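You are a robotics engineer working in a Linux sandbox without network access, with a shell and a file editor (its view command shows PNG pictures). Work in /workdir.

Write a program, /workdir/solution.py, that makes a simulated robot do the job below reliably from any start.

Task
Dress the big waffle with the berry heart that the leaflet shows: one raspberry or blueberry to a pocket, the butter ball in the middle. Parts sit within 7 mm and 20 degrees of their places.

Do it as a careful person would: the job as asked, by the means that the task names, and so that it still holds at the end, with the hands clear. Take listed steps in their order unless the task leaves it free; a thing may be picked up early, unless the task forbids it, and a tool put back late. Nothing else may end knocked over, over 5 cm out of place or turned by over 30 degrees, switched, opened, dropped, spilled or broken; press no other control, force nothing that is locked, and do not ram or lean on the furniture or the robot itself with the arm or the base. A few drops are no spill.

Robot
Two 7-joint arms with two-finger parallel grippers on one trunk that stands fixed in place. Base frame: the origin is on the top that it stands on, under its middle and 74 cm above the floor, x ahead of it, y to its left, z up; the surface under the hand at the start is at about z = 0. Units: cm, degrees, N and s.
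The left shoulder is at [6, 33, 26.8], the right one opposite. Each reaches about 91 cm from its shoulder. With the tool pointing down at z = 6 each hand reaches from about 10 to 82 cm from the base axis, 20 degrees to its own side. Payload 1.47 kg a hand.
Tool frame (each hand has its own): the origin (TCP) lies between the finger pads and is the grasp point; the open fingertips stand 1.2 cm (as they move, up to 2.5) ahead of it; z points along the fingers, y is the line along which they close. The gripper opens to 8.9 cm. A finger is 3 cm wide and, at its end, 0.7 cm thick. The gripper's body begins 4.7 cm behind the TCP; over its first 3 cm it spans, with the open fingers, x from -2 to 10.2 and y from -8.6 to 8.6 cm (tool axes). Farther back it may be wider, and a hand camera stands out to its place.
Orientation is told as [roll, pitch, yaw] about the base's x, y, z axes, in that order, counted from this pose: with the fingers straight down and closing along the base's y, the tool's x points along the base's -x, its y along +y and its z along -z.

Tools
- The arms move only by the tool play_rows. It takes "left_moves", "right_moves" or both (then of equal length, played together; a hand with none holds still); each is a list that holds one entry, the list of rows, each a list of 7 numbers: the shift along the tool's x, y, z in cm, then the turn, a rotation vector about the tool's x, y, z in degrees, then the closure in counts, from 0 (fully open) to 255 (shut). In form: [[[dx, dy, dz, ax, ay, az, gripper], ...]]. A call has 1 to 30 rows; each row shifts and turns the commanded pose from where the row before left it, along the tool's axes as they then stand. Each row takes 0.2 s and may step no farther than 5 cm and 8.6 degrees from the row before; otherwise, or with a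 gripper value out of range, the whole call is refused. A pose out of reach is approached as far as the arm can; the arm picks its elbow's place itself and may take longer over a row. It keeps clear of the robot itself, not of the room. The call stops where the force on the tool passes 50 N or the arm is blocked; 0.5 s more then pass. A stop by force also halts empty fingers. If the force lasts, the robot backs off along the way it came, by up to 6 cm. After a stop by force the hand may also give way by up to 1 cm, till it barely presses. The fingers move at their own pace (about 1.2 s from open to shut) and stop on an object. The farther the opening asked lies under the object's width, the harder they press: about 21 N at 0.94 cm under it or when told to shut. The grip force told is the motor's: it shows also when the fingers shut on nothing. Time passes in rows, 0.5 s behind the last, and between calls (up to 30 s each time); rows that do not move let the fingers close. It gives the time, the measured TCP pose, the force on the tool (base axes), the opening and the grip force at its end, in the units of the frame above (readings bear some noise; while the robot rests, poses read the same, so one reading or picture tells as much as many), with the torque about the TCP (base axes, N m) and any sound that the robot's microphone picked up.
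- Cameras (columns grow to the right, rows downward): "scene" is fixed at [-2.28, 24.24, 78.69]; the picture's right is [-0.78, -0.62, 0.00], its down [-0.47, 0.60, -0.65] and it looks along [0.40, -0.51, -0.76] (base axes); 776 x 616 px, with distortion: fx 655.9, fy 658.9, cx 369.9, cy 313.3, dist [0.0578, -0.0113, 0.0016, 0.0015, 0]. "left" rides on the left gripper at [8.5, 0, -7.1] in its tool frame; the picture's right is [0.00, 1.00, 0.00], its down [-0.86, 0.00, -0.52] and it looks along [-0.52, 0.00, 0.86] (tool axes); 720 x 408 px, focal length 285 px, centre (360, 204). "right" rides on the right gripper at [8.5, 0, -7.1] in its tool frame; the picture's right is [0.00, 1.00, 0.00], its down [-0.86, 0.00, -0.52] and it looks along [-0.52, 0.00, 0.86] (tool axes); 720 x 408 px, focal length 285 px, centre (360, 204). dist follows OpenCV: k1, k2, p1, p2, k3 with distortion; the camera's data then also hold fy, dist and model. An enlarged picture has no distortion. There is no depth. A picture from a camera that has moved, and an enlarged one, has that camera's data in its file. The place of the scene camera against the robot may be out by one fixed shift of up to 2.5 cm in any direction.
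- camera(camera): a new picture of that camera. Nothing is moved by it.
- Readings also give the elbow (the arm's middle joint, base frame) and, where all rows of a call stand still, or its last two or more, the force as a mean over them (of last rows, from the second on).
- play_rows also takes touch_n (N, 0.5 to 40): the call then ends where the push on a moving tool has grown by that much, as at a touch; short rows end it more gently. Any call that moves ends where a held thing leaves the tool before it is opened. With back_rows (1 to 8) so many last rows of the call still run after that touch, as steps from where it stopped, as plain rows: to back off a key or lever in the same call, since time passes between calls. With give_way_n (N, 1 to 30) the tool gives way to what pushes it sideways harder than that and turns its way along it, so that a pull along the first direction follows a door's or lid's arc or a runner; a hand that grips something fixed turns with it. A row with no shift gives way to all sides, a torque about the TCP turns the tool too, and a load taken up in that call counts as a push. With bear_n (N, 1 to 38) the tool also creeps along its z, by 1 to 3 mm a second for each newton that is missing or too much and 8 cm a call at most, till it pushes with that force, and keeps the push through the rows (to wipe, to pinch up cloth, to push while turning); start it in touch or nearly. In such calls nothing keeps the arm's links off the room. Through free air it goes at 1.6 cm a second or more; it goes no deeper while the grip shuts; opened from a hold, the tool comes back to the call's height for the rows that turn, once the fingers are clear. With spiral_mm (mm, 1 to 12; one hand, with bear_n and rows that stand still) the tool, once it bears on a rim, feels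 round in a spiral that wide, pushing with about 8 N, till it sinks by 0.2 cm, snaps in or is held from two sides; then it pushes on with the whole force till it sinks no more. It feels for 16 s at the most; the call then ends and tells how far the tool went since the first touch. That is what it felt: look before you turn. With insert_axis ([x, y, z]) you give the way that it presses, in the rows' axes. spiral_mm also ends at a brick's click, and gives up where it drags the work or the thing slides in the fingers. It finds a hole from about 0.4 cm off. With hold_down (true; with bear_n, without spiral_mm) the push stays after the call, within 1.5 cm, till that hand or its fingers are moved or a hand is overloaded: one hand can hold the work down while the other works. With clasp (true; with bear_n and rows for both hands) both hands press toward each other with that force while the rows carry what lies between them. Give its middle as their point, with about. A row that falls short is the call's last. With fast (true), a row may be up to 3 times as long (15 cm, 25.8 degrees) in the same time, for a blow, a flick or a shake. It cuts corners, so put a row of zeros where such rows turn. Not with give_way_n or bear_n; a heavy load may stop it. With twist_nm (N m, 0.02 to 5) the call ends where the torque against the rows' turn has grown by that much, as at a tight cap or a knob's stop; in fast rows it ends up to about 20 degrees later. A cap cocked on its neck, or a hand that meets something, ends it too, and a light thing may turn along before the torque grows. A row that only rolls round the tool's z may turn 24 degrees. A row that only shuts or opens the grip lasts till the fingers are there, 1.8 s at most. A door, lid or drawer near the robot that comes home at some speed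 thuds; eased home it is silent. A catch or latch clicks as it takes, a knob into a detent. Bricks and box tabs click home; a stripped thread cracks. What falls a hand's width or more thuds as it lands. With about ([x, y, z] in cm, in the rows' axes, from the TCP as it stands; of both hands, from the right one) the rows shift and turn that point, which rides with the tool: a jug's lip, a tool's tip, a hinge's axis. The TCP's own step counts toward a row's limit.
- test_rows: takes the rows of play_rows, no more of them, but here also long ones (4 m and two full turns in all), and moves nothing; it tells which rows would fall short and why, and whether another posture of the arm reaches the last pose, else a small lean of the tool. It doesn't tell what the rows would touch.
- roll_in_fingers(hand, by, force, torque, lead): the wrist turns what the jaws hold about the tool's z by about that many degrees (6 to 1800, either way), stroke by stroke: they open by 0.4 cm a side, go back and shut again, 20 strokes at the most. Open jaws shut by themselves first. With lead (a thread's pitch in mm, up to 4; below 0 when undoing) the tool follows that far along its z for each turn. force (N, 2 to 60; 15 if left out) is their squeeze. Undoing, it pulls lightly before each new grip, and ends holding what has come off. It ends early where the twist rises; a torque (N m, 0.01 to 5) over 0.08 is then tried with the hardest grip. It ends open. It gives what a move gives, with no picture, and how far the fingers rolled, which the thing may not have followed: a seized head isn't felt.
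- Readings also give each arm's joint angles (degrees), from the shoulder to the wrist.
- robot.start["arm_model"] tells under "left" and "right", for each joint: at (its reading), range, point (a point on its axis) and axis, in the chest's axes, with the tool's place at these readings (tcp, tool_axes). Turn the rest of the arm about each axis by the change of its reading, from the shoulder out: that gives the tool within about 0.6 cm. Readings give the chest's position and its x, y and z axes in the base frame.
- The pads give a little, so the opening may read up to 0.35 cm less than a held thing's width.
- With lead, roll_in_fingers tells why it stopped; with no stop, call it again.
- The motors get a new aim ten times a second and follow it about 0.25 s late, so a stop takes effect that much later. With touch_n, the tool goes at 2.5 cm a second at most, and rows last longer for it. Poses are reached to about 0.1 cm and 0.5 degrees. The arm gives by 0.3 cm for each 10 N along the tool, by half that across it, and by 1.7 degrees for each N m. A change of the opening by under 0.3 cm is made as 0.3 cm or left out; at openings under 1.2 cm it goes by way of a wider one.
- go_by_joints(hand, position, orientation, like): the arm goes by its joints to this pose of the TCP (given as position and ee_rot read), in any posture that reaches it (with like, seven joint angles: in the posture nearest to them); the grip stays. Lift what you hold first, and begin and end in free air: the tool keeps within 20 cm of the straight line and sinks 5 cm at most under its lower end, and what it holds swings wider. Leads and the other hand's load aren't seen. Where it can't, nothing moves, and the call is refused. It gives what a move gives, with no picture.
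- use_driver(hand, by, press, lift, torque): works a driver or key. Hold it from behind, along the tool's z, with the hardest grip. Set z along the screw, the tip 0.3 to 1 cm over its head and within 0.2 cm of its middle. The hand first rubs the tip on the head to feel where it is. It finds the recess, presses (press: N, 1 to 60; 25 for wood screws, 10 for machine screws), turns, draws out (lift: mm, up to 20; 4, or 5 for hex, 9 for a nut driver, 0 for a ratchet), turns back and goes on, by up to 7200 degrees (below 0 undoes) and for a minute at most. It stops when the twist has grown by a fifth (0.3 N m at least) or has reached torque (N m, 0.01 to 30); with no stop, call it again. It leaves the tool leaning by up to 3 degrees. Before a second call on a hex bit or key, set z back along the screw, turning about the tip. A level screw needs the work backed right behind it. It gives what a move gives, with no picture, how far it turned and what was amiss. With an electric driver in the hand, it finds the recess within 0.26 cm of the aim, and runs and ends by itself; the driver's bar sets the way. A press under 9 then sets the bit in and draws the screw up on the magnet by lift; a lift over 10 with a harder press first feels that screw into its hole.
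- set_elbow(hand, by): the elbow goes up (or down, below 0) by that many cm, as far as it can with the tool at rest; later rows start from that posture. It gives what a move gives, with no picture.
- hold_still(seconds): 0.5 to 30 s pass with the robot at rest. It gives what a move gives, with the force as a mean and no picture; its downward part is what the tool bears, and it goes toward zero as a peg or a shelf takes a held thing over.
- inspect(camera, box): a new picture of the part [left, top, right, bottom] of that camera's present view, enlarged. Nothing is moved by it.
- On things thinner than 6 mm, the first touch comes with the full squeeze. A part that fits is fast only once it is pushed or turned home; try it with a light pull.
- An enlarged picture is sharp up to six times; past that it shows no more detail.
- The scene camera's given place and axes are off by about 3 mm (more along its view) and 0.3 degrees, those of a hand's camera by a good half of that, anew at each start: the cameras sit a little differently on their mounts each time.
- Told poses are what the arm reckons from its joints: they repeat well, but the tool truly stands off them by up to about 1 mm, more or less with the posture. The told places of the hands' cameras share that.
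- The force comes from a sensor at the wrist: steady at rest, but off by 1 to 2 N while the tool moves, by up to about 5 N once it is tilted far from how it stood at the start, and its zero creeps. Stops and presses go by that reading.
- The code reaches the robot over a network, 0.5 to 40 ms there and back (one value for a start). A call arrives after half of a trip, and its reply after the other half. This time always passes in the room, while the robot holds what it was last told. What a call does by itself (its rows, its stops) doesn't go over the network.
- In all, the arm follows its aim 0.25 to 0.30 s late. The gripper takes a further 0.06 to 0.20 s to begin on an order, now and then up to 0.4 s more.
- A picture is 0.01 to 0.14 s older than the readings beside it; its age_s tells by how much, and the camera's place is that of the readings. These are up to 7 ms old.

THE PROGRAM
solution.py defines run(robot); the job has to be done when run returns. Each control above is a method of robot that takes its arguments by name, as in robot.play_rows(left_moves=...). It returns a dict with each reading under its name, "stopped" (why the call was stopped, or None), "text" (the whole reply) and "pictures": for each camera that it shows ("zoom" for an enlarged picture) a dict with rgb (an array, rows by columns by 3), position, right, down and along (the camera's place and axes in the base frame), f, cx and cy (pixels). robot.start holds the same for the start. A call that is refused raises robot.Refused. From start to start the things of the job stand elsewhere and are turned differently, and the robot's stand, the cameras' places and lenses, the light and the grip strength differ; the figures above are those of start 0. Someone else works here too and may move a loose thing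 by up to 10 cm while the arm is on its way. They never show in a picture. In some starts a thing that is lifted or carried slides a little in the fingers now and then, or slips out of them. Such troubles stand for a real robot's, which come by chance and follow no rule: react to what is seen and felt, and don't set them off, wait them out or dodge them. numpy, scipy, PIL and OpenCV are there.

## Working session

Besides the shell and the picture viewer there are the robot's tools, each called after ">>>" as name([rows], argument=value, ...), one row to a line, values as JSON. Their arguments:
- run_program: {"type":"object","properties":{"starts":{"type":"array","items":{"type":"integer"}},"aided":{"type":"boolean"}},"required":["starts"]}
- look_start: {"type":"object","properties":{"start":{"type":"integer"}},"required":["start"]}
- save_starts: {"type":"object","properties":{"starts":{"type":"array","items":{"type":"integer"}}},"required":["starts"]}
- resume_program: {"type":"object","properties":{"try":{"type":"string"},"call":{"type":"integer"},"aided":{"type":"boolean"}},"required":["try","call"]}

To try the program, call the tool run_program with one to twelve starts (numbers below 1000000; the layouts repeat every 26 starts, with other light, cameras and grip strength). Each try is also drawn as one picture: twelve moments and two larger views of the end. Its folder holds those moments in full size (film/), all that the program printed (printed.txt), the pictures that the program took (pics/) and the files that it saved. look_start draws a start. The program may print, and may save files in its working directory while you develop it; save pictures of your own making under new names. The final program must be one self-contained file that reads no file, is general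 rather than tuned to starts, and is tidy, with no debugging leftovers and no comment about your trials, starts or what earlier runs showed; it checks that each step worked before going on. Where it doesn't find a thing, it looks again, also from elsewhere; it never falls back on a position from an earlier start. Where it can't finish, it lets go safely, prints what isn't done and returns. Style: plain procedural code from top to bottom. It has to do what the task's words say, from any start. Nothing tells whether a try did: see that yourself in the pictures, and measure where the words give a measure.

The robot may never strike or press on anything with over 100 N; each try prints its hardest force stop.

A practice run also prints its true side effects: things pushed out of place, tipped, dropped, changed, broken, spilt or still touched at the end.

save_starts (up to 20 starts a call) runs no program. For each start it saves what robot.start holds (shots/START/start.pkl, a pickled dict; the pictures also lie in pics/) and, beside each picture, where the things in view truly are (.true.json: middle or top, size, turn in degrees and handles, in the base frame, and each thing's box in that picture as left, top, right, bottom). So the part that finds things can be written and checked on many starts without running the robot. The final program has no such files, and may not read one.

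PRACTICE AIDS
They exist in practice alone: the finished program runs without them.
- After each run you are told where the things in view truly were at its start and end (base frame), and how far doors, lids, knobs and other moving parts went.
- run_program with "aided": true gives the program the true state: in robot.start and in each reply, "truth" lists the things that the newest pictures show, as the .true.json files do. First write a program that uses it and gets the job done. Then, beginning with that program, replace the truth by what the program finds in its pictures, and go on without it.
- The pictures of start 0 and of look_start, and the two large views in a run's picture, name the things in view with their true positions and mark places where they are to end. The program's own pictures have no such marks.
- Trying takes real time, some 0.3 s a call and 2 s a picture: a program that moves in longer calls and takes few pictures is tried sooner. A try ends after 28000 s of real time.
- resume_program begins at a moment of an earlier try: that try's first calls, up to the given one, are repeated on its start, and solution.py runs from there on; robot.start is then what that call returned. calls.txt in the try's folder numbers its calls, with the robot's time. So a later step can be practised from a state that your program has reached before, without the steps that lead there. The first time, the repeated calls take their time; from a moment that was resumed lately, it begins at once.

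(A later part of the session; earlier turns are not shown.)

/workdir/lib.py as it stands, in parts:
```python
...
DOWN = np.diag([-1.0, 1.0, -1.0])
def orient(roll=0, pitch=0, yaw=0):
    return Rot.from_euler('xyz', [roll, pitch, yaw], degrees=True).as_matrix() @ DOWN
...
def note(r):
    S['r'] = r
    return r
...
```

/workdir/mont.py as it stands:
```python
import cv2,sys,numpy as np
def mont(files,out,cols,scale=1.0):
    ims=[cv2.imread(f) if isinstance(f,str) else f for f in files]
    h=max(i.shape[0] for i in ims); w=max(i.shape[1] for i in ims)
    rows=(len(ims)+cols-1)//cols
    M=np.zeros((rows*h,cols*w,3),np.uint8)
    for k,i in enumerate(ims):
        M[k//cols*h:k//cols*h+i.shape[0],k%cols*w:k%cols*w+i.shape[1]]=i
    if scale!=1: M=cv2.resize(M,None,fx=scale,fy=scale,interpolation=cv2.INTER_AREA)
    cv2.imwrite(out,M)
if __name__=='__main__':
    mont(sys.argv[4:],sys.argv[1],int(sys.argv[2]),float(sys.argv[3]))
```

```bash
cd /workdir; cut -c1-330 runs/006_start0/printed.txt | sed 's/right hand would fall short//; s/about the base axes//' | head -64; P=runs/006_start0/pics; python3 mont.py v/a.png 2 1 $(ls $P/*.png | tail -n 3)
```

```text
 5.2 [35.0, -14.96, 19.98] [0.0, 0.2, -0.1] F [-0.1, -0.2, -0.2] open 2.97 gf 0.0 J [-43.5, -56.5, 60.6, 140.4, 47.4, 80.7, 170.9]
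clock: 5.2
left_position: [35.05, 24.96, 32.05]
left_ee_rot: [0.0, 0.0, 0.0]
left_force: [0.1, 0.0, 0.0]
left_wrist_torque: [-0.01, 0.01, 0.0]
left_opening: 8.88
left_grip_force: 0.1
left_joint angles: [32.0, -35.9, -12.0, 132.8, -7.1, 82.5, -156.8]
left_elbow: [-4.5, 40.82, 53.49]
right_position: [35.0, -14.96, 19.98]
right_ee_rot: [0.0, 0.2, -0.1]
right_force: [-0.1, -0.2, -0.2]
right_wrist_torque: [0.04, -0.02, 0.01]
right_opening: 2.97
right_grip_force: 0.0
right_joint angles: [-43.5, -56.5, 60.6, 140.4, 47.4, 80.7, 170.9]
right_elbow: [-7.51, -13.78, 45.1]
right joints allow a turn about the tool's z of: [10.0, -360.0]
chest position: [0.01, -0.02, 26.79]
chest axes: [[1.0, 0.0, 0.0], [0.0, 1.0, 0.0], [0.0, 0.0, 1.0]]
{'stopped': None, 'text': ": row 1, 2 (row 1: the arm would meet the robot's body; short by 0.5 cm and 0.0 degrees; another posture of the arm reaches the last pose)", 'right hand would fall short': "row 1, 2 (row 1: the arm would meet the robot's body; short by 0.5 cm and 0.0 degrees; another posture 
[11.4, -0.7] 0 : row 1, 2 (row 1: the arm would meet the robot's body; short by 19.6 cm and 0.0 degrees; no clear posture reaches the last pose from here; it does with the tool turned by [-11.0, 11.0, 0.0] degrees ) 0.12
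[11.4, -0.7] 60 every row is in reach 0.07
[11.4, -0.7] 120 every row is in reach 0.09
[11.4, -0.7] 180 : row 1, 2 (row 1: the arm would meet the robot's body; short by 26.9 cm and 169.0 degrees; another posture of the arm reaches the last pose) 0.24
[11.4, -0.7] -60 : row 1, 2 (row 1: the arm would meet the robot's body; short by 23.8 cm and 50.0 degrees; another posture of the arm reaches the last pose) 0.1
[11.4, -0.7] -120 : row 1, 2 (row 1: the arm would meet the robot's body; short by 26.0 cm and 109.0 degrees; another posture of the arm reaches the last pose) 0.14
[7, 5] 0 : row 1, 2 (row 1: the arm would meet the robot's body; short by 26.8 cm and 0.0 degrees; another posture of the arm reaches the last pose) 0.13
[7, 5] 60 : row 2 (row 2: the arm would meet the robot's body; short by 6.2 cm and 0.0 degrees; no clear posture reaches the last pose from here; it does with the tool turned by [-13.0, 7.0, 0.0] degrees ) 0.13
[7, 5] 120 : row 2 (row 2: the arm would meet the robot's body; short by 5.8 cm and 0.0 degrees; no clear posture reaches the last pose from here; it does with the tool turned by [-8.0, 13.0, 0.0] degrees ) 0.15
[7, 5] 180 : row 1, 2 (row 1: the arm would meet the robot's body; short by 33.1 cm and 169.0 degrees; another posture of the arm reaches the last pose) 0.2
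[7, 5] -60 : row 1, 2 (row 1: the arm would meet the robot's body; short by 30.2 cm and 51.0 degrees; no clear posture reaches the last pose from here; it does with the tool turned by [-8.0, 13.0, 0.0] degrees ) 0.12
[7, 5] -120 : row 1, 2 (row 1: the arm would meet the robot's body; short by 31.9 cm and 109.0 degrees; another posture of the arm reaches the last pose) 0.14
[2, -12] 0 : row 1, 2 (row 1: joint 2, 7 at its end (1 is at the shoulder); short by 14.4 cm and 0.0 degrees; another posture of the arm reaches the last pose) 0.11
[2, -12] 60 : row 2 (row 2: the arm would meet the robot's body; short by 9.0 cm and 0.0 degrees; another posture of the arm reaches the last pose) 0.1
[2, -12] 120 : row 2 (row 2: the arm would meet the robot's body; short by 9.0 cm and 1.0 degrees; another posture of the arm reaches the last pose) 0.13
[2, -12] 180 : row 1, 2 (row 1: the arm would meet the robot's body; short by 31.7 cm and 167.0 degrees; another posture of the arm reaches the last pose) 0.18
[2, -12] -60 : row 1, 2 (row 1: the arm would meet the robot's body; short by 28.5 cm and 50.0 degrees; another posture of the arm reaches the last pose) 0.11
[2, -12] -120 : row 1, 2 (row 1: the arm would meet the robot's body; short by 29.9 cm and 106.0 degrees; another posture of the arm reaches the last pose) 0.14
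[4, -16] 0 : row 1, 2 (row 1: joint 2, 7 at its end (1 is at the shoulder); short by 11.6 cm and 0.0 degrees; another posture of the arm reaches the last pose) 0.11
[4, -16] 60 : row 1, 2 (row 1: the arm would meet the robot's body; short by 17.0 cm and 32.0 degrees; another posture of the arm reaches the last pose) 0.14
[4, -16] 120 : row 1, 2 (row 1: the arm would meet the robot's body; short by 8.0 cm and 30.0 degrees; another posture of the arm reaches the last pose) 0.16
[4, -16] 180 : row 1, 2 (row 1: the arm would meet the robot's body; short by 29.7 cm and 167.0 degrees; another posture of the arm reaches the last pose) 0.2
[4, -16] -60 : row 1, 2 (row 1: the arm would meet the robot's body; short by 26.2 cm and 49.0 degrees; another posture of the arm reaches the last pose) 0.14
[4, -16] -120 : row 1, 2 (row 1: the arm would meet the robot's body; short by 28.0 cm and 105.0 degrees; another posture of the arm reaches the last pose) 0.15
[10, 19] 0 : row 1, 2 (row 1: the arm would meet the robot's body; short by 34.9 cm and 0.0 degrees; another posture of the arm reaches the last pose) 0.12
[10, 19] 60 : row 1, 2 (row 1: the arm would meet the robot's body; short by 8.2 cm and 12.0 degrees; another posture of the arm reaches the last pose) 0.13
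[10, 19] 120 every row is in reach 0.14
[10, 19] 180 : row 1, 2 (row 1: the arm would meet the robot's body; short by 40.5 cm and 170.0 degrees; another posture of the arm reaches the last pose) 0.18
[10, 19] -60 : row 1, 2 (row 1: the arm would meet the robot's body; short by 37.1 cm and 52.0 degrees; no clear posture reaches the last pose from here; it does with the tool turned by [13.0, 8.0, 0.0] degrees ) 0.12
[10, 19] -120 : row 1, 2 (row 1: the arm would meet the robot's body; short by 39.5 cm and 111.0 degrees; another posture of the arm reaches the last pose) 0.14
[15, -31] 0 : row 1, 2 (row 1: the arm would meet the robot's body; short by 14.3 cm and 0.0 degrees; no clear posture reaches the last pose from here) 0.14
[15, -31] 60 : row 1, 2 (row 1: the arm would meet the robot's body; short by 7.6 cm and 17.0 degrees; no clear posture reaches the last pose from here) 0.14
[15, -31] 120 : row 1, 2 (row 1: the arm would meet the robot's body; short by 5.0 cm and 22.0 degrees; no clear posture reaches the last pose from here) 0.16
[15, -31] 180 : row 1, 2 (row 1: the arm would meet the robot's body; short by 24.8 cm and 166.0 degrees; no clear posture reaches the last pose from here) 0.22
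[15, -31] -60 : row 1, 2 (row 1: the arm would meet the robot's body; short by 16.6 cm and 37.0 degrees; no clear posture reaches the last pose from here) 0.14
[15, -31] -120 : row 1, 2 (row 1: the arm would meet the robot's body; short by 23.3 cm and 104.0 degrees; no clear posture reaches the last pose from here) 0.17
[19, -30] 0 : row 1, 2 (row 1: the arm would meet the robot's body; short by 4.7 cm and 0.0 degrees; no clear posture reaches the last pose from here; it does with the tool turned by [-21.0, 21.0, 0.0] degrees ) 0.12
[19, -30] 60 : row 1, 2 (row 1: the arm would meet the robot's body; short by 4.0 cm and 11.0 degrees; another posture of the arm reaches the last pose) 0.13
[19, -30] 120 : row 1, 2 (row 1: the arm would meet the robot's body; short by 2.1 cm and 11.0 degrees; no clear posture reaches the last pose from here; it does with the tool turned by [-29.0, 8.0, 0.0] degrees ) 0.15
[19, -30] 180 : row 1, 2 (row 1: the arm would meet the robot's body; short by 21.6 cm and 167.0 degrees; another posture of the arm reaches the last pose) 0.19
[19, -30] -60 : row 1, 2 (row 1: the arm would meet the robot's body; short by 12.3 cm and 32.0 degrees; no clear posture reaches the last pose from here; it does with the tool turned by [-15.0, 26.0, 0.0] degrees ) 0.12
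[19, -30] -120 : row 1, 2 (row 1: the arm would meet the robot's body; short by 20.5 cm and 105.0 degrees; another posture of the arm reaches the last pose) 0.15
```

View /workdir/v/a.png

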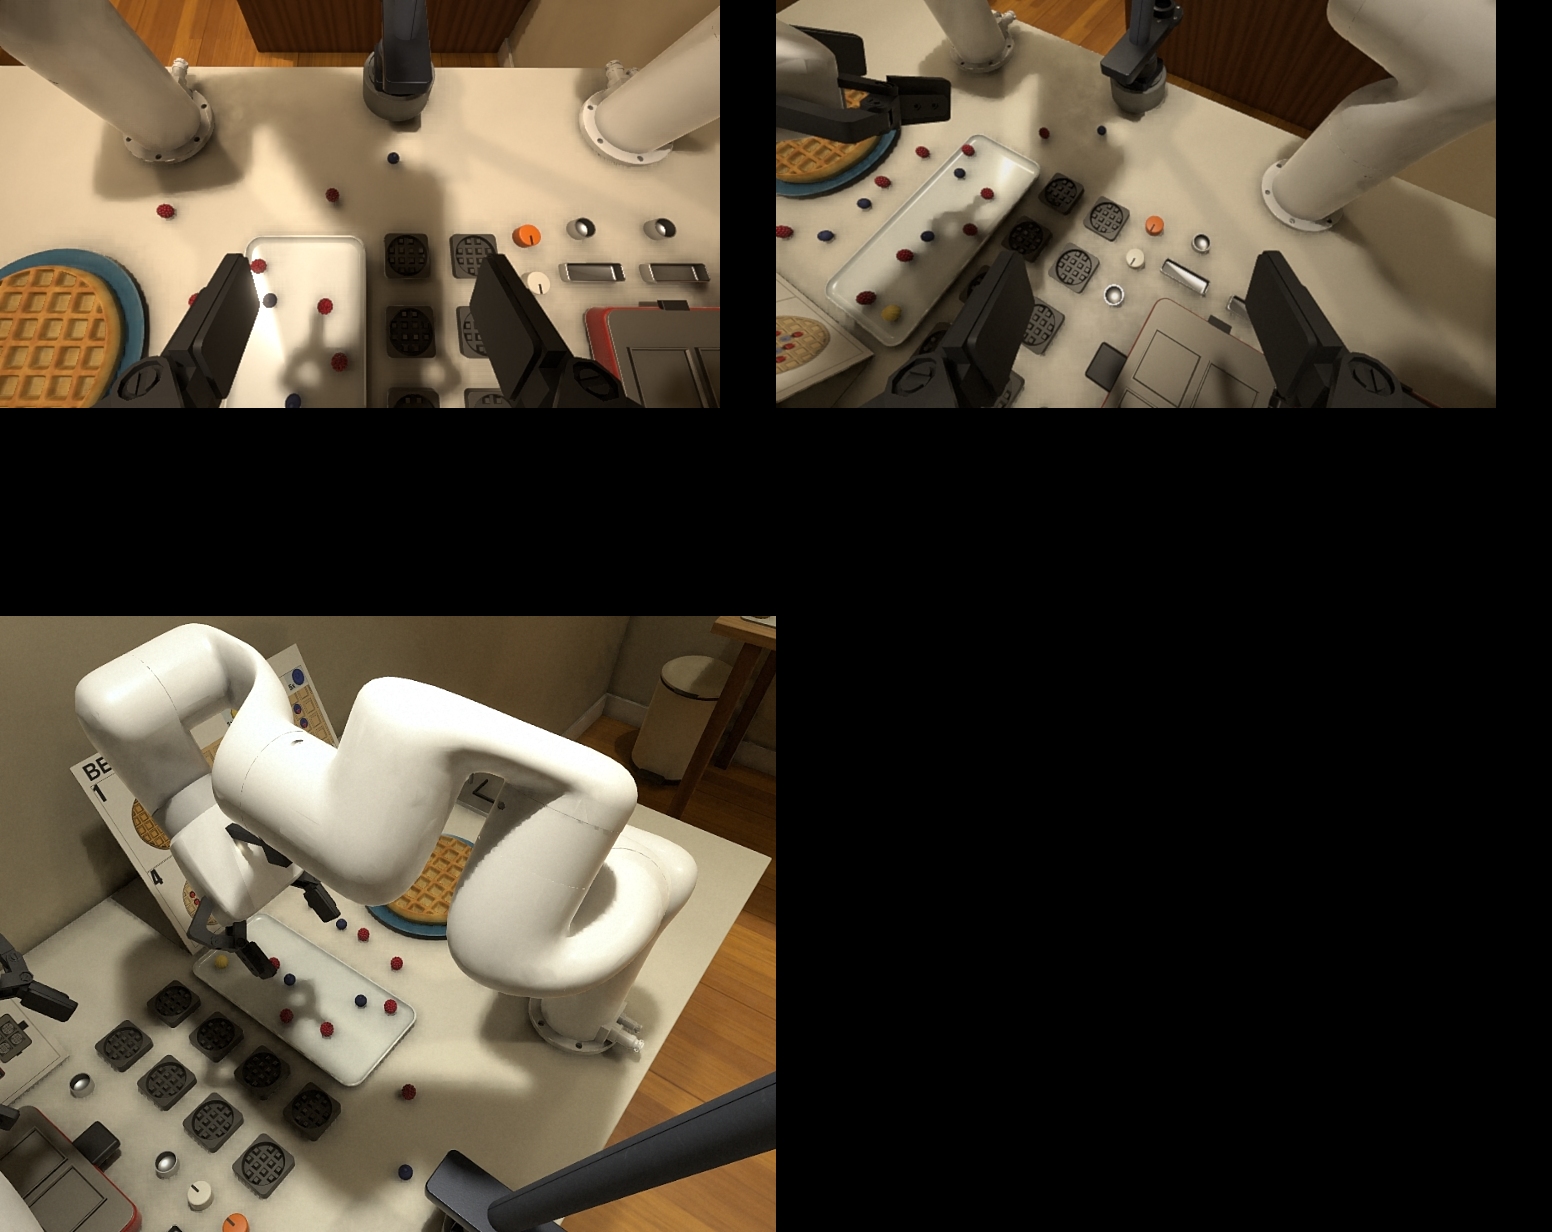

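```bash
cd /workdir; cat > dev.py <<'E'
import json,cv2,numpy as np,pickle
from mont import mont
def load(path):
    d=json.load(open(path.replace('.png','.json')))
    for k in ('position','right','down','along','dist'):
        if k in d: d[k]=np.array(d[k],float)
    d['rgb']=cv2.imread(path)[...,::-1].copy()
    return d
def proj(pic,P):
    d=np.asarray(P,float)-pic['position']
    z=d@pic['along']; x=d@pic['right']/z; y=d@pic['down']/z
    if pic.get('dist') is not None:
        k1,k2,p1,p2,k3=pic['dist']; r2=x*x+y*y; g=1+k1*r2+k2*r2**2+k3*r2**3
        x,y=x*g+2*p1*x*y+p2*(r2+2*x*x),y*g+p1*(r2+2*y*y)+2*p2*x*y
    return np.stack([pic['cx']+pic['f']*x,pic['cy']+pic.get('fy',pic['f'])*y],-1)
def rect(pic,c,half,z,s=30):
    n=int(2*half*s); a=(np.arange(n)-(n-1)/2)/s
    X,Y=np.meshgrid(c[0]-a,c[1]-a,indexing='ij')
    uv=(proj(pic,np.stack([X,Y,np.full_like(X,z)],-1))-0.5).astype(np.float32)
    return cv2.remap(pic['rgb'],uv[...,0],uv[...,1],cv2.INTER_LINEAR)
def save(name,rgb): cv2.imwrite(name,np.ascontiguousarray(rgb[...,::-1]))
def truth(s):
    th={}
    for c in ['scene','left','right']:
        for t in json.load(open(f'shots/{s}/pics/000_{c}.true.json'))['things']:
            th[(t['name'],tuple(t['centre']))]=t
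    return list(th.values())
E
python3 - <<'E'
from dev import *
ims=[]
for f in ['005','007']:
    p=load(f'runs/005_start0/pics/{f}_right.png'); im=rect(p,(36,-41),13,3.2,30).copy()
    for k in range(-3,4):
        pass
    ims.append(im[...,::-1])
    l=np.log(im.astype(float)+5); 
    g=(l[...,0]-l[...,1]); ims.append(cv2.cvtColor(np.clip((g-0.2)*400,0,255).astype(np.uint8),cv2.COLOR_GRAY2BGR))
mont(ims,'v/a.png',2)
for s in range(26):
    P=np.array([t['centre'][:2] for t in truth(s) if t['name'] in('raspberry','blueberry','butter ball')])
    D=np.linalg.norm(P[:,None]-P[None],axis=2)+np.eye(len(P))*99
    print(s,'min gap %.1f'%D.min(),'r',np.sort(np.linalg.norm(P-[6,-33],axis=1))[:4].round(1),'post',np.sort(np.linalg.norm(P,axis=1))[:2].round(1),'left',np.linalg.norm(P-[6,33],axis=1).min().round(1),'far',np.linalg.norm(P-[6,-33],axis=1).max().round(1))
E
```

```text
0 min gap 3.6 r [13.4 25.5 25.7 26.4] post [11.4 19.1] left 34.1 far 50.5
1 min gap 3.9 r [11.8 21.8 21.9 22.6] post [ 8.3 11.8] left 28.0 far 48.6
2 min gap 4.3 r [15.4 21.5 21.7 23.6] post [10.8 13.9] left 36.7 far 56.2
3 min gap 3.6 r [13.7 17.4 22.  25. ] post [ 9.6 10.9] left 34.0 far 54.8
4 min gap 3.9 r [14.5 14.7 20.6 21.4] post [19.6 34.2] left 47.1 far 50.0
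5 min gap 4.3 r [12.9 16.8 17.2 19.5] post [17.8 21.4] left 45.9 far 47.7
6 min gap 3.6 r [10.5 14.  20.  22.8] post [14.4 25.5] left 43.7 far 55.3
7 min gap 4.4 r [12.3 12.9 14.7 18.4] post [12.3 13. ] left 28.3 far 57.1
8 min gap 4.3 r [ 9.2 17.6 17.6 19.3] post [12.9 15.9] left 38.8 far 48.3
9 min gap 4.4 r [13.3 21.4 22.6 28.4] post [15.4 21.2] left 44.2 far 49.5
10 min gap 4.4 r [10.2 14.1 21.2 24.5] post [24.8 25.2] left 45.1 far 46.4
11 min gap 3.9 r [ 9.2 12.4 13.  27.8] post [13.6 20. ] left 36.8 far 49.3
12 min gap 4.5 r [10.3 15.3 15.5 16.4] post [12.5 20.9] left 38.8 far 47.5
13 min gap 4.1 r [12.2 12.7 28.8 29.5] post [13.2 13.9] left 27.6 far 50.1
14 min gap 3.6 r [ 9.4 14.6 14.8 21. ] post [12.  19.5] left 36.8 far 50.8
15 min gap 3.9 r [11.6 14.3 19.2 29.4] post [19.3 19.7] left 36.7 far 49.5
16 min gap 4.3 r [23.7 34.6 37.7 42.7] post [11.3 17.8] left 25.0 far 60.7
17 min gap 4.2 r [23.2 26.3 36.4 37.1] post [13.4 14.5] left 24.0 far 63.3
18 min gap 4.1 r [22.  27.  33.9 36. ] post [12.3 17.3] left 14.8 far 60.7
19 min gap 4.4 r [10.7 11.9 18.5 20.8] post [21.3 22.5] left 48.5 far 49.1
20 min gap 3.9 r [20.  20.8 22.6 25.5] post [19.7 23.2] left 47.4 far 51.0
21 min gap 4.8 r [11.8 12.6 14.1 14.5] post [16.2 19.8] left 39.8 far 48.6
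22 min gap 4.4 r [13.1 14.1 15.3 16.9] post [23.2 28.6] left 47.0 far 51.3
23 min gap 4.0 r [10.5 17.5 23.5 24.2] post [10.6 16.3] left 42.6 far 51.3
24 min gap 3.6 r [13.3 20.7 22.8 28. ] post [15.  19.5] left 36.0 far 55.6
25 min gap 4.0 r [20.2 22.  25.2 26.6] post [ 7.4 11.7] left 30.2 far 55.7
```

View /workdir/v/a.png

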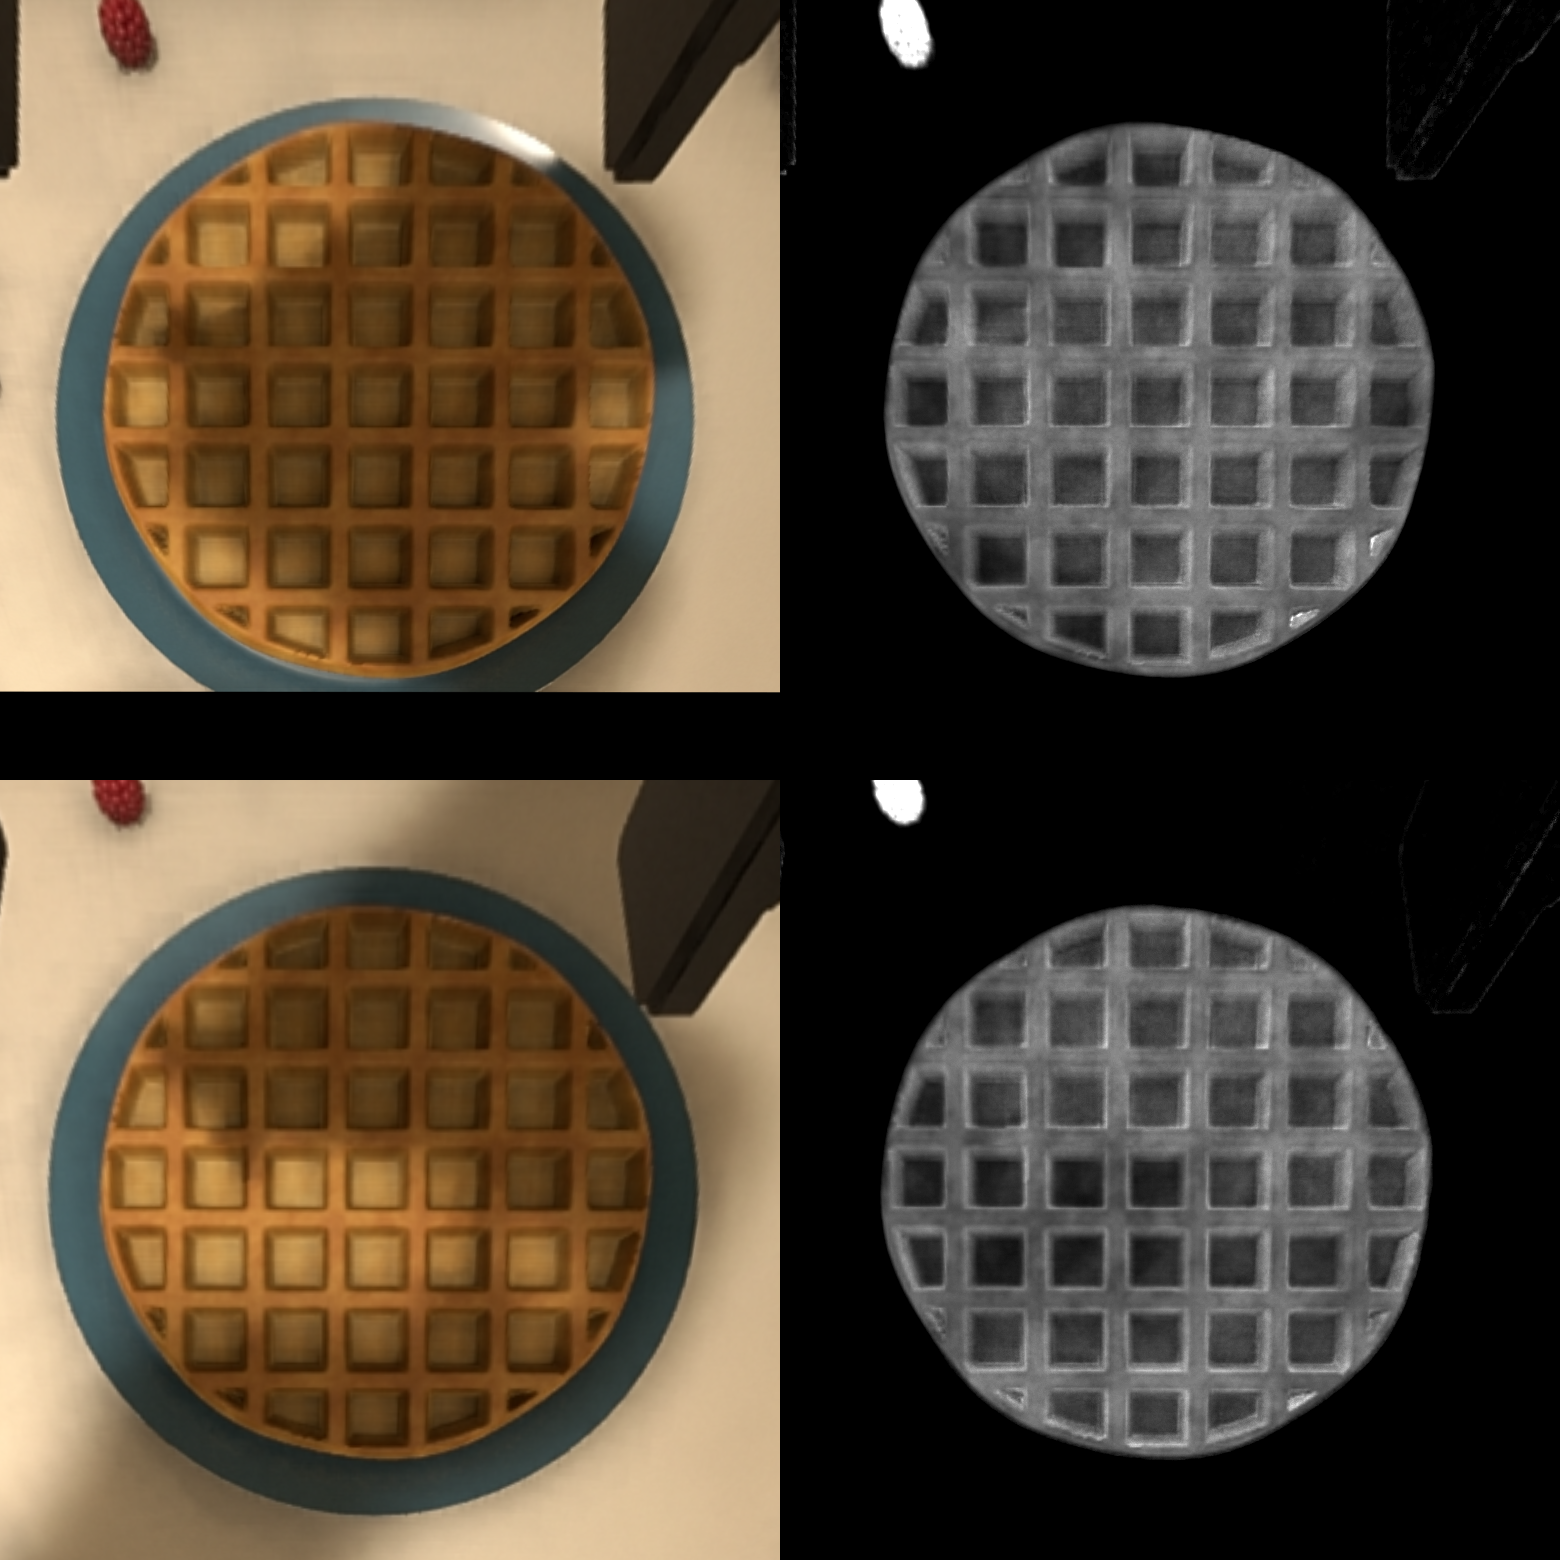

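```bash
cd /workdir; python3 - <<'E'
import pickle,numpy as np
from scipy.spatial.transform import Rotation as Rot
np.set_printoptions(precision=2,suppress=True)
for s in (0,5,17):
  d=pickle.load(open(f'shots/{s}/start.pkl','rb'))
  for h in ('right','left'):
    m=d['arm_model'][h]
    R=np.eye(3);t=np.zeros(3)
    print(s,h,m['at'])
    for i in range(7):
        a=np.array(m['axis'][i]);p=np.array(m['point'][i])
        if s==0: print('  ',i+1,R@p+t,R@a)
        Q=Rot.from_rotvec(a/np.linalg.norm(a)*(0-m['at'][i]),degrees=True).as_matrix()
        t=R@(p-Q@p)+t; R=R@Q
    print('  tcp',R@np.array(m['tcp'])+t,(R@np.array(m['tool_axes']).T).T.ravel())
for s in range(26):
  d=pickle.load(open(f'shots/{s}/start.pkl','rb'))
  print(s,d['left_position'],d['right_position'],d['left_joint angles'],d['right_joint angles'],d['chest position'],d['pictures']['scene']['position'],d['pictures']['right']['f'],d['pictures']['right'].get('dist'))
E
```

```text
0 right [-67.87, -23.45, 34.38, 119.78, 13.19, 80.19, 141.94]
   1 [  6. -33.   0.] [0. 0. 1.]
   2 [  6. -33.   0.] [-0.  1.  0.]
   3 [  6.  -33.   29.3] [-0.  0.  1.]
   4 [ 11.25 -33.    29.31] [0. 1. 0.]
   5 [  3.5  -33.    63.56] [-0. -0.  1.]
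   6 [  3.5  -33.    63.56] [0. 1. 0.]
   7 [ -4.1  -32.99  73.26] [-0. -0.  1.]
  tcp [ -4.11 -32.99  88.24] [-1.  0. -0. -0. -1. -0. -0. -0.  1.]
0 left [44.18, 3.49, 4.49, 100.43, -0.3, 76.08, -131.22]
   1 [ 6. 33.  0.] [ 0.  0. -1.]
   2 [ 6. 33.  0.] [-0.  1.  0.]
   3 [ 6.  33.  29.3] [ 0.  0. -1.]
   4 [11.25 33.   29.3 ] [-0.  1. -0.]
   5 [ 3.5  33.   63.55] [-0. -0. -1.]
   6 [ 3.5  33.   63.55] [-0.  1. -0.]
   7 [-4.1  33.   73.25] [ 0.  0. -1.]
  tcp [-4.1  33.   88.23] [-1. -0. -0.  0. -1. -0. -0. -0.  1.]
5 right [-75.66, -23.13, 47.63, 125.16, 17.78, 71.76, 143.81]
  tcp [ -4.1  -33.    88.24] [-1. -0. -0.  0. -1. -0. -0. -0.  1.]
5 left [43.16, 2.15, 4.55, 100.38, -0.16, 77.56, -132.2]
  tcp [-4.11 32.99 88.24] [-1. -0. -0.  0. -1.  0. -0.  0.  1.]
17 right [47.99, -18.88, -11.08, 117.49, -3.59, 81.05, -141.9]
  tcp [ -4.1  -33.    88.22] [-1. -0.  0.  0. -1. -0.  0. -0.  1.]
17 left [40.08, -11.58, -13.08, 117.6, -2.69, 73.7, -151.84]
  tcp [-4.12 33.01 88.23] [-1.  0. -0. -0. -1. -0. -0. -0.  1.]
0 [38.94, -4.23, 30.33] [40.52, -49.66, 32.34] [44.2, 3.5, 4.5, 100.4, -0.3, 76.1, -131.2] [-67.9, -23.5, 34.4, 119.8, 13.2, 80.2, 141.9] [0.01, -0.02, 26.79] [-2.28 24.24 78.69] 285.2 None
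1 [46.21, -2.91, 35.44] [44.18, -47.05, 29.67] [37.7, 13.0, 4.9, 80.1, -1.1, 86.9, -137.5] [-70.3, -20.0, 43.1, 119.8, 14.0, 75.5, 147.4] [-0.02, 0.01, 26.8] [-32.62  35.71 100.16] 285.2 None
2 [46.23, 1.88, 28.38] [43.02, -47.47, 30.01] [24.2, 6.0, 14.3, 100.8, -1.6, 73.3, -141.2] [-65.4, -20.6, 37.6, 121.0, 12.8, 75.9, 147.2] [0.0, -0.02, 26.8] [-1.04 20.29 77.62] 285.2 None
3 [39.05, -3.36, 29.38] [46.65, -47.59, 32.01] [42.8, 2.3, 5.0, 103.4, -0.1, 74.2, -132.1] [-65.5, -12.7, 41.0, 111.7, 8.5, 78.0, 153.0] [-0.01, -0.0, 26.8] [ 14.97 -23.03 101.31] 285.2 None
4 [46.3, -0.26, 32.62] [39.65, -50.33, 26.87] [28.0, 8.9, 12.8, 90.3, -2.0, 81.1, -139.1] [-63.0, -22.4, 31.0, 129.0, 12.0, 71.0, 142.1] [-0.0, 0.02, 26.8] [-8.31 26.15 65.96] 285.2 None
5 [39.05, -3.22, 31.33] [43.38, -47.16, 26.75] [43.2, 2.2, 4.6, 100.4, -0.2, 77.6, -132.2] [-75.7, -23.1, 47.6, 125.2, 17.8, 71.8, 143.8] [-0.01, 0.0, 26.81] [-8.28 32.36 55.12] 285.2 None
6 [46.22, -2.82, 35.41] [34.88, -40.47, 33.53] [31.9, 13.2, 11.8, 80.1, -2.7, 87.1, -136.5] [-50.7, -40.1, 24.6, 130.1, 15.6, 87.3, 148.0] [0.01, -0.01, 26.81] [-24.85  20.9   79.37] 285.2 None
7 [46.24, -2.31, 34.17] [40.41, -39.12, 29.98] [26.3, 12.2, 17.5, 83.8, -3.6, 84.6, -136.3] [-58.1, -33.6, 37.3, 128.7, 19.8, 79.7, 150.7] [0.0, 0.02, 26.81] [-27.93  30.16  73.65] 285.2 None
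8 [46.28, -0.53, 34.53] [32.37, -46.77, 29.37] [28.1, 9.6, 13.2, 86.2, -2.2, 84.4, -138.7] [-57.6, -39.6, 22.2, 137.6, 14.2, 80.2, 137.5] [0.0, -0.01, 26.81] [-5.93  8.06 81.88] 285.2 None
9 [38.74, -5.58, 29.28] [38.89, -41.73, 32.34] [44.5, 5.3, 5.4, 100.0, -0.5, 74.8, -130.0] [-58.7, -33.8, 32.7, 126.2, 17.6, 83.4, 147.3] [-0.01, 0.01, 26.8] [-15.56  37.1   65.5 ] 285.2 None
10 [53.6, -0.1, 28.0] [36.42, -39.05, 32.33] [16.9, 22.1, 23.0, 81.3, -8.7, 78.4, -139.8] [-51.8, -39.3, 28.6, 130.5, 17.7, 85.4, 149.6] [0.0, 0.01, 26.8] [-35.03  39.36  43.46] 285.2 None
11 [39.04, -3.41, 29.44] [38.37, -50.6, 35.8] [43.8, 2.4, 4.1, 103.2, -0.2, 74.4, -132.0] [-61.4, -23.9, 25.6, 116.3, 10.1, 85.5, 141.4] [-0.0, -0.01, 26.79] [-11.1    0.77  98.48] 285.2 None
12 [38.84, -5.29, 28.18] [42.15, -46.44, 27.09] [44.8, 5.1, 4.8, 101.9, -0.5, 73.0, -130.2] [-64.5, -23.1, 38.0, 127.4, 14.8, 71.8, 146.5] [0.01, 0.0, 26.78] [-16.05  14.95  83.54] 285.2 None
13 [46.17, -3.01, 27.06] [39.25, -48.0, 32.38] [35.4, 12.3, 7.3, 94.7, -1.6, 73.1, -137.0] [-59.6, -25.9, 28.1, 122.8, 12.0, 80.6, 144.1] [0.02, 0.0, 26.79] [-36.43  37.28  45.04] 285.2 None
14 [46.35, 0.44, 30.36] [46.07, -43.94, 27.1] [27.9, 7.7, 11.9, 95.4, -1.7, 76.9, -139.8] [-65.5, -17.3, 44.9, 122.1, 12.9, 70.8, 153.8] [0.01, 0.0, 26.8] [ 9.05 21.22 81.37] 285.2 None
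15 [46.34, -0.59, 34.02] [42.14, -48.88, 28.81] [28.1, 9.6, 13.2, 87.0, -2.2, 83.5, -138.6] [-65.7, -20.7, 36.2, 123.4, 12.5, 73.9, 145.2] [0.02, 0.01, 26.8] [-3.65 23.87 82.14] 285.2 None
16 [36.49, 14.16, 34.98] [35.65, -16.17, 33.19] [61.3, -25.5, -22.9, 119.3, -9.7, 84.5, -138.6] [59.5, -29.6, -22.7, 125.1, -11.1, 82.7, -139.1] [0.0, -0.01, 26.8] [11.82 67.45 61.74] 285.2 None
17 [43.9, 14.73, 29.66] [37.54, -11.16, 33.84] [40.1, -11.6, -13.1, 117.6, -2.7, 73.7, -151.8] [48.0, -18.9, -11.1, 117.5, -3.6, 81.1, -141.9] [0.0, 0.01, 26.8] [ 13.01 -62.71  69.39] 285.2 None
18 [37.54, 11.2, 30.44] [41.23, -20.96, 26.2] [59.9, -20.2, -21.4, 123.1, -7.5, 75.9, -138.5] [79.1, -33.6, -49.5, 130.1, -25.8, 74.8, -138.0] [-0.02, 0.01, 26.79] [16.61 -1.93 95.13] 285.2 None
19 [46.2, -2.4, 34.87] [36.56, -52.59, 31.24] [37.7, 12.1, 4.3, 82.1, -0.9, 85.9, -138.1] [-59.6, -24.7, 21.9, 125.0, 9.2, 78.2, 138.6] [0.02, 0.0, 26.78] [-6.26 29.61 62.07] 285.2 None
20 [51.67, 0.4, 26.49] [39.21, -50.66, 32.72] [16.7, 17.9, 22.5, 89.4, -7.1, 74.1, -139.8] [-64.7, -23.6, 29.7, 120.3, 11.6, 80.7, 141.1] [-0.01, -0.02, 26.8] [-13.75  12.91  76.76] 285.2 None
21 [38.72, -5.88, 33.59] [38.34, -41.45, 29.82] [44.9, 5.9, 5.4, 92.2, -0.6, 81.9, -129.6] [-55.2, -34.3, 31.2, 131.4, 17.3, 79.4, 148.1] [-0.0, 0.0, 26.8] [-5.17 30.98 76.43] 285.2 None
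22 [46.25, -1.65, 31.62] [35.63, -53.27, 33.35] [25.5, 10.8, 17.2, 89.7, -3.2, 80.0, -137.0] [-55.1, -24.5, 16.5, 122.2, 6.8, 81.4, 139.0] [-0.01, -0.03, 26.79] [-9.7  16.22 75.49] 285.2 None
23 [46.32, -2.16, 27.33] [41.78, -48.58, 28.14] [25.2, 11.7, 17.8, 95.6, -3.7, 73.2, -136.1] [-67.4, -22.1, 37.6, 125.1, 13.9, 73.2, 144.1] [0.0, -0.0, 26.79] [-33.75  23.29  69.71] 285.2 None
24 [54.36, -0.62, 25.39] [44.72, -45.91, 26.35] [17.1, 24.3, 23.0, 82.5, -9.6, 75.0, -139.3] [-74.6, -21.1, 49.4, 124.2, 16.9, 70.7, 147.2] [-0.0, 0.0, 26.81] [-16.39  27.68  73.23] 285.2 None
25 [38.45, 7.05, 29.43] [48.78, -37.24, 25.13] [39.9, -12.1, -1.2, 118.8, -0.1, 73.5, -141.2] [78.0, -34.0, -69.8, 120.3, -32.9, 75.5, -158.8] [-0.01, -0.01, 26.81] [-15.44  30.27  82.18] 285.2 None
```

```bash
cd /workdir; cat >> lib.py <<'E'
def grip(robot,hand,g,n=1):
    return note(robot.play_rows(**{hand+'_moves':[[[0,0,0,0,0,0,int(g)]]*n]}))
def tr(r,p):
    T=r.get('truth',[])
    t=min(T,key=lambda t:np.hypot(t['centre'][0]-p[0],t['centre'][1]-p[1]))
    return t['name'],t['centre'],t['yaw'],t['tilt'],t['foot_top_z']
SH=np.array([6,-33,26.8]); U=np.array([5.25,0,29.3]); F=np.array([-7.75,0,34.25]); HND=np.array([-7.6,0,24.68]); T0=np.diag([-1.,-1,1])
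LO=np.array([-175,-116,-175,-3,-175,-95,-175]); HI=np.array([175,118,175,181,175,178,175])
def ry(a):
    c,s=np.cos(np.radians(a)),np.sin(np.radians(a)); return np.array([[c,0,s],[0,1,0],[-s,0,c]])
def rz(a):
    c,s=np.cos(np.radians(a)),np.sin(np.radians(a)); return np.array([[c,-s,0],[s,c,0],[0,0,1]])
def fk(q):
    R3=rz(q[0])@ry(q[1])@rz(q[2]); R4=R3@ry(q[3]); R6=R4@rz(q[4])@ry(q[5])
    E=SH+R3@U; W=E+R4@F
    return W+R6@HND, R6@rz(q[6])@T0, E, W
def ik(p,R,q7):
    R6=R@T0@rz(-q7); d=np.array(p)-R6@HND-SH; L=np.linalg.norm(d)
    c=(L*L-U@U-F@F)/(2*np.linalg.norm(U)*np.linalg.norm(F))
    if abs(c)>1: return []
    q4=np.degrees(np.arccos(c)+np.arctan2(U[0],U[2])-np.arctan2(F[0],F[2]))
    v=(U+ry(q4)@F)/L; a=ry(q4)[:,2]; n=d/L; y6=R6[:,1]
    ca=v@a; b=a-ca*v; sa=np.linalg.norm(b); b/=sa
    e1=y6-(y6@n)*n; m=np.linalg.norm(e1); e1/=m; e2=np.cross(n,e1)
    k=-ca*(y6@n)/(sa*m)
    if abs(k)>1: return []
    out=[]
    for s in (1,-1):
        w=k*e1+s*np.sqrt(1-k*k)*e2
        R3=np.column_stack([n,w,np.cross(n,w)])@np.array([v,b,np.cross(v,b)])
        M=(R3@ry(q4)).T@R6
        q5=np.degrees(np.arctan2(-M[0,1],M[1,1])); q6=np.degrees(np.arctan2(-M[2,0],M[2,2]))
        for t in (1,-1):
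            q=np.array([np.degrees(np.arctan2(t*R3[1,2],t*R3[0,2])),t*np.degrees(np.arccos(R3[2,2])),np.degrees(np.arctan2(t*R3[2,1],-t*R3[2,0])),q4,q5,q6,q7])
            if (q>LO+2).all() and (q<HI-2).all(): out.append(q)
    return out
def alliks(p,R,step=5):
    return [q for q7 in np.arange(-170,171,step) for q in ik(p,R,q7)]
def rpy(R):
    return [float(a) for a in Rot.from_matrix(R@DOWN).as_euler('xyz',degrees=True)]
E
python3 - <<'E'
from lib import *
np.set_printoptions(precision=0,suppress=True,linewidth=200)
print(fk([-84.7, -24.7, 103.0, 148.2, 45.5, 34.6, 159.6]))
for p,yaw in (([25.4,-36,5.8],180),([36,-41,5.8],180),([52,-8,3.2],0)):
    print(p,yaw)
    for q in alliks(p,orient(0,0,yaw),15):
        P,R,E,W=fk(q); assert np.abs(P-p).max()<1e-6 and np.abs(R-orient(0,0,yaw)).max()<1e-6
        if E[2]>35: print(q,E,W)
E
```

```text
(array([ 41., -25.,   3.]), array([[-1., -0.,  0.],
       [-0.,  1., -0.],
       [-0., -0., -1.]]), array([ 10., -19.,  53.]), array([ 34., -22.,  28.]))
[25.4, -36, 5.8] 180
[-121.    8.  118.  154.  165.  -31. -170.] [  9. -37.  56.] [ 33. -35.  30.]
[  59.   -8.  -62.  154.  165.  -31. -170.] [  9. -37.  56.] [ 33. -35.  30.]
[-109.   15.  111.  155.  154.  -33. -155.] [  9. -40.  56.] [ 32. -33.  30.]
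[  71.  -15.  -69.  155.  154.  -33. -155.] [  9. -40.  56.] [ 32. -33.  30.]
[-102.   23.  108.  157.  142.  -36. -140.] [  9. -44.  54.] [ 31. -31.  30.]
[  78.  -23.  -72.  157.  142.  -36. -140.] [  9. -44.  54.] [ 31. -31.  30.]
[ -97.   34.  107.  160.  129.  -43. -125.] [  9. -49.  52.] [ 30. -30.  30.]
[  83.  -34.  -73.  160.  129.  -43. -125.] [  9. -49.  52.] [ 30. -30.  30.]
[ -91.   52.  104.  163.  115.  -58. -110.] [ 11. -55.  46.] [ 28. -29.  30.]
[  89.  -52.  -76.  163.  115.  -58. -110.] [ 11. -55.  46.] [ 28. -29.  30.]
[ 127.   66. -114.  177.   65.   68.  -50.] [-6. -9. 41.] [ 21. -30.  30.]
[-53. -66.  66. 177.  65.  68. -50.] [-6. -9. 41.] [ 21. -30.  30.]
[-154.   55.  126.  179.  -54.   55.   25.] [-12. -47.  46.] [ 19. -39.  30.]
[ 26. -55. -54. 179. -54.  55.  25.] [-12. -47.  46.] [ 19. -39.  30.]
[  69.   68. -102.  165. -108.  -72.   85.] [ 20. -10.  39.] [ 25. -44.  30.]
[-111.  -68.   78.  165. -108.  -72.   85.] [ 20. -10.  39.] [ 25. -44.  30.]
[  76.   42. -106.  161. -123.  -49.  100.] [ 15. -16.  50.] [ 27. -43.  30.]
[-104.  -42.   74.  161. -123.  -49.  100.] [ 15. -16.  50.] [ 27. -43.  30.]
[  82.   28. -107.  159. -136.  -39.  115.] [ 13. -22.  53.] [ 29. -43.  30.]
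[ -98.  -28.   73.  159. -136.  -39.  115.] [ 13. -22.  53.] [ 29. -43.  30.]
[  88.   18. -109.  156. -148.  -34.  130.] [ 11. -26.  55.] [ 30. -42.  30.]
[ -92.  -18.   71.  156. -148.  -34.  130.] [ 11. -26.  55.] [ 30. -42.  30.]
[  96.   11. -113.  155. -160.  -31.  145.] [ 10. -29.  56.] [ 32. -40.  30.]
[ -84.  -11.   67.  155. -160.  -31.  145.] [ 10. -29.  56.] [ 32. -40.  30.]
[ 117.    6. -130.  154. -171.  -30.  160.] [ 10. -32.  56.] [ 33. -39.  30.]
[ -63.   -6.   50.  154. -171.  -30.  160.] [ 10. -32.  56.] [ 33. -39.  30.]
[36, -41, 5.8] 180
[ -54.   19.   47.  131.  157.  -38. -170.] [ 17. -41.  53.] [ 43. -40.  30.]
[ 126.  -19. -133.  131.  157.  -38. -170.] [ 17. -41.  53.] [ 43. -40.  30.]
[ -67.   26.   65.  133.  142.  -42. -155.] [ 16. -45.  52.] [ 43. -38.  30.]
[ 113.  -26. -115.  133.  142.  -42. -155.] [ 16. -45.  52.] [ 43. -38.  30.]
[ -76.   38.   78.  136.  127.  -49. -140.] [ 16. -50.  49.] [ 42. -36.  30.]
[ 104.  -38. -102.  136.  127.  -49. -140.] [ 16. -50.  49.] [ 42. -36.  30.]
[ -80.   61.   89.  139.  109.  -68. -125.] [ 16. -57.  41.] [ 40. -35.  30.]
[ 100.  -61.  -91.  139.  109.  -68. -125.] [ 16. -57.  41.] [ 40. -35.  30.]
[ 88.  62. -97. 154.  71.  68. -65.] [12. -8. 41.] [ 33. -34.  30.]
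[-92. -62.  83. 154.  71.  68. -65.] [12. -8. 41.] [ 33. -34.  30.]
[  96.   31. -104.  158.   49.   42.  -50.] [ 10. -18.  53.] [ 31. -35.  30.]
[-84. -31.  76. 158.  49.  42. -50.] [ 10. -18.  53.] [ 31. -35.  30.]
[ 112.   17. -122.  160.   28.   33.  -35.] [  8. -26.  56.] [ 30. -37.  30.]
[-68. -17.  58. 160.  28.  33. -35.] [  8. -26.  56.] [ 30. -37.  30.]
[ 148.   11. -161.  161.    7.   29.  -20.] [  6. -31.  57.] [ 29. -38.  30.]
[-32. -11.  19. 161.   7.  29. -20.] [  6. -31.  57.] [ 29. -38.  30.]
[-163.   12.  145.  161.  -14.   30.   -5.] [  5. -36.  56.] [ 28. -40.  30.]
[ 17. -12. -35. 161. -14.  30.  -5.] [  5. -36.  56.] [ 28. -40.  30.]
[-136.   21.  115.  159.  -35.   35.   10.] [  3. -42.  55.] [ 29. -42.  30.]
[ 44. -21. -65. 159. -35.  35.  10.] [  3. -42.  55.] [ 29. -42.  30.]
[-123.   38.  101.  157.  -56.   47.   25.] [  1. -50.  50.] [ 29. -44.  30.]
[ 57. -38. -79. 157. -56.  47.  25.] [  1. -50.  50.] [ 29. -44.  30.]
[  49.   51.  -86.  138. -116.  -60.  100.] [ 25. -19.  45.] [ 37. -48.  30.]
[-131.  -51.   94.  138. -116.  -60.  100.] [ 25. -19.  45.] [ 37. -48.  30.]
[  44.   34.  -74.  135. -132.  -46.  115.] [ 22. -25.  50.] [ 39. -48.  30.]
[-136.  -34.  106.  135. -132.  -46.  115.] [ 22. -25.  50.] [ 39. -48.  30.]
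[  34.   24.  -60.  132. -147.  -40.  130.] [ 20. -29.  53.] [ 41. -47.  30.]
[-146.  -24.  120.  132. -147.  -40.  130.] [ 20. -29.  53.] [ 41. -47.  30.]
[  18.   18.  -39.  131. -161.  -37.  145.] [ 19. -32.  53.] [ 42. -45.  30.]
[-162.  -18.  141.  131. -161.  -37.  145.] [ 19. -32.  53.] [ 42. -45.  30.]
[52, -8, 3.2] 0
[  61.   32.  -34.  115.   27.   41. -170.] [ 18. -18.  49.] [45. -9. 28.]
[-119.  -32.  146.  115.   27.   41. -170.] [ 18. -18.  49.] [45. -9. 28.]
[  35.   27.   -7.  116.    5.   37. -155.] [ 21. -23.  51.] [ 45. -11.  28.]
[   8.   29.   22.  116.  -17.   38. -140.] [ 24. -29.  50.] [ 46. -13.  28.]
[-172.  -29. -158.  116.  -17.   38. -140.] [ 24. -29.  50.] [ 46. -13.  28.]
[ -15.   38.   47.  114.  -40.   45. -125.] [ 27. -35.  48.] [ 48. -14.  28.]
[ 165.  -38. -133.  114.  -40.   45. -125.] [ 27. -35.  48.] [ 48. -14.  28.]
[ -33.   64.   74.  111.  -69.   68. -110.] [ 31. -43.  38.] [ 49. -15.  28.]
[ 147.  -64. -106.  111.  -69.   68. -110.] [ 31. -43.  38.] [ 49. -15.  28.]
[  56.   68.  -59.   73. -122.  -70.   -5.] [ 25. -12.  36.] [60. -9. 28.]
[-124.  -68.  121.   73. -122.  -70.   -5.] [ 25. -12.  36.] [60. -9. 28.]
[  44.   57.  -31.   70. -150.  -61.   10.] [ 27. -16.  39.] [59. -7. 28.]
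[-136.  -57.  149.   70. -150.  -61.   10.] [ 27. -16.  39.] [59. -7. 28.]
[ 19.  55.  19.  69. 162. -59.  40.] [ 31. -23.  39.] [58. -3. 28.]
[-161.  -55. -161.   69.  162.  -59.   40.] [ 31. -23.  39.] [58. -3. 28.]
[  7.  61.  45.  71. 136. -65.  55.] [ 33. -26.  38.] [56. -2. 28.]
```

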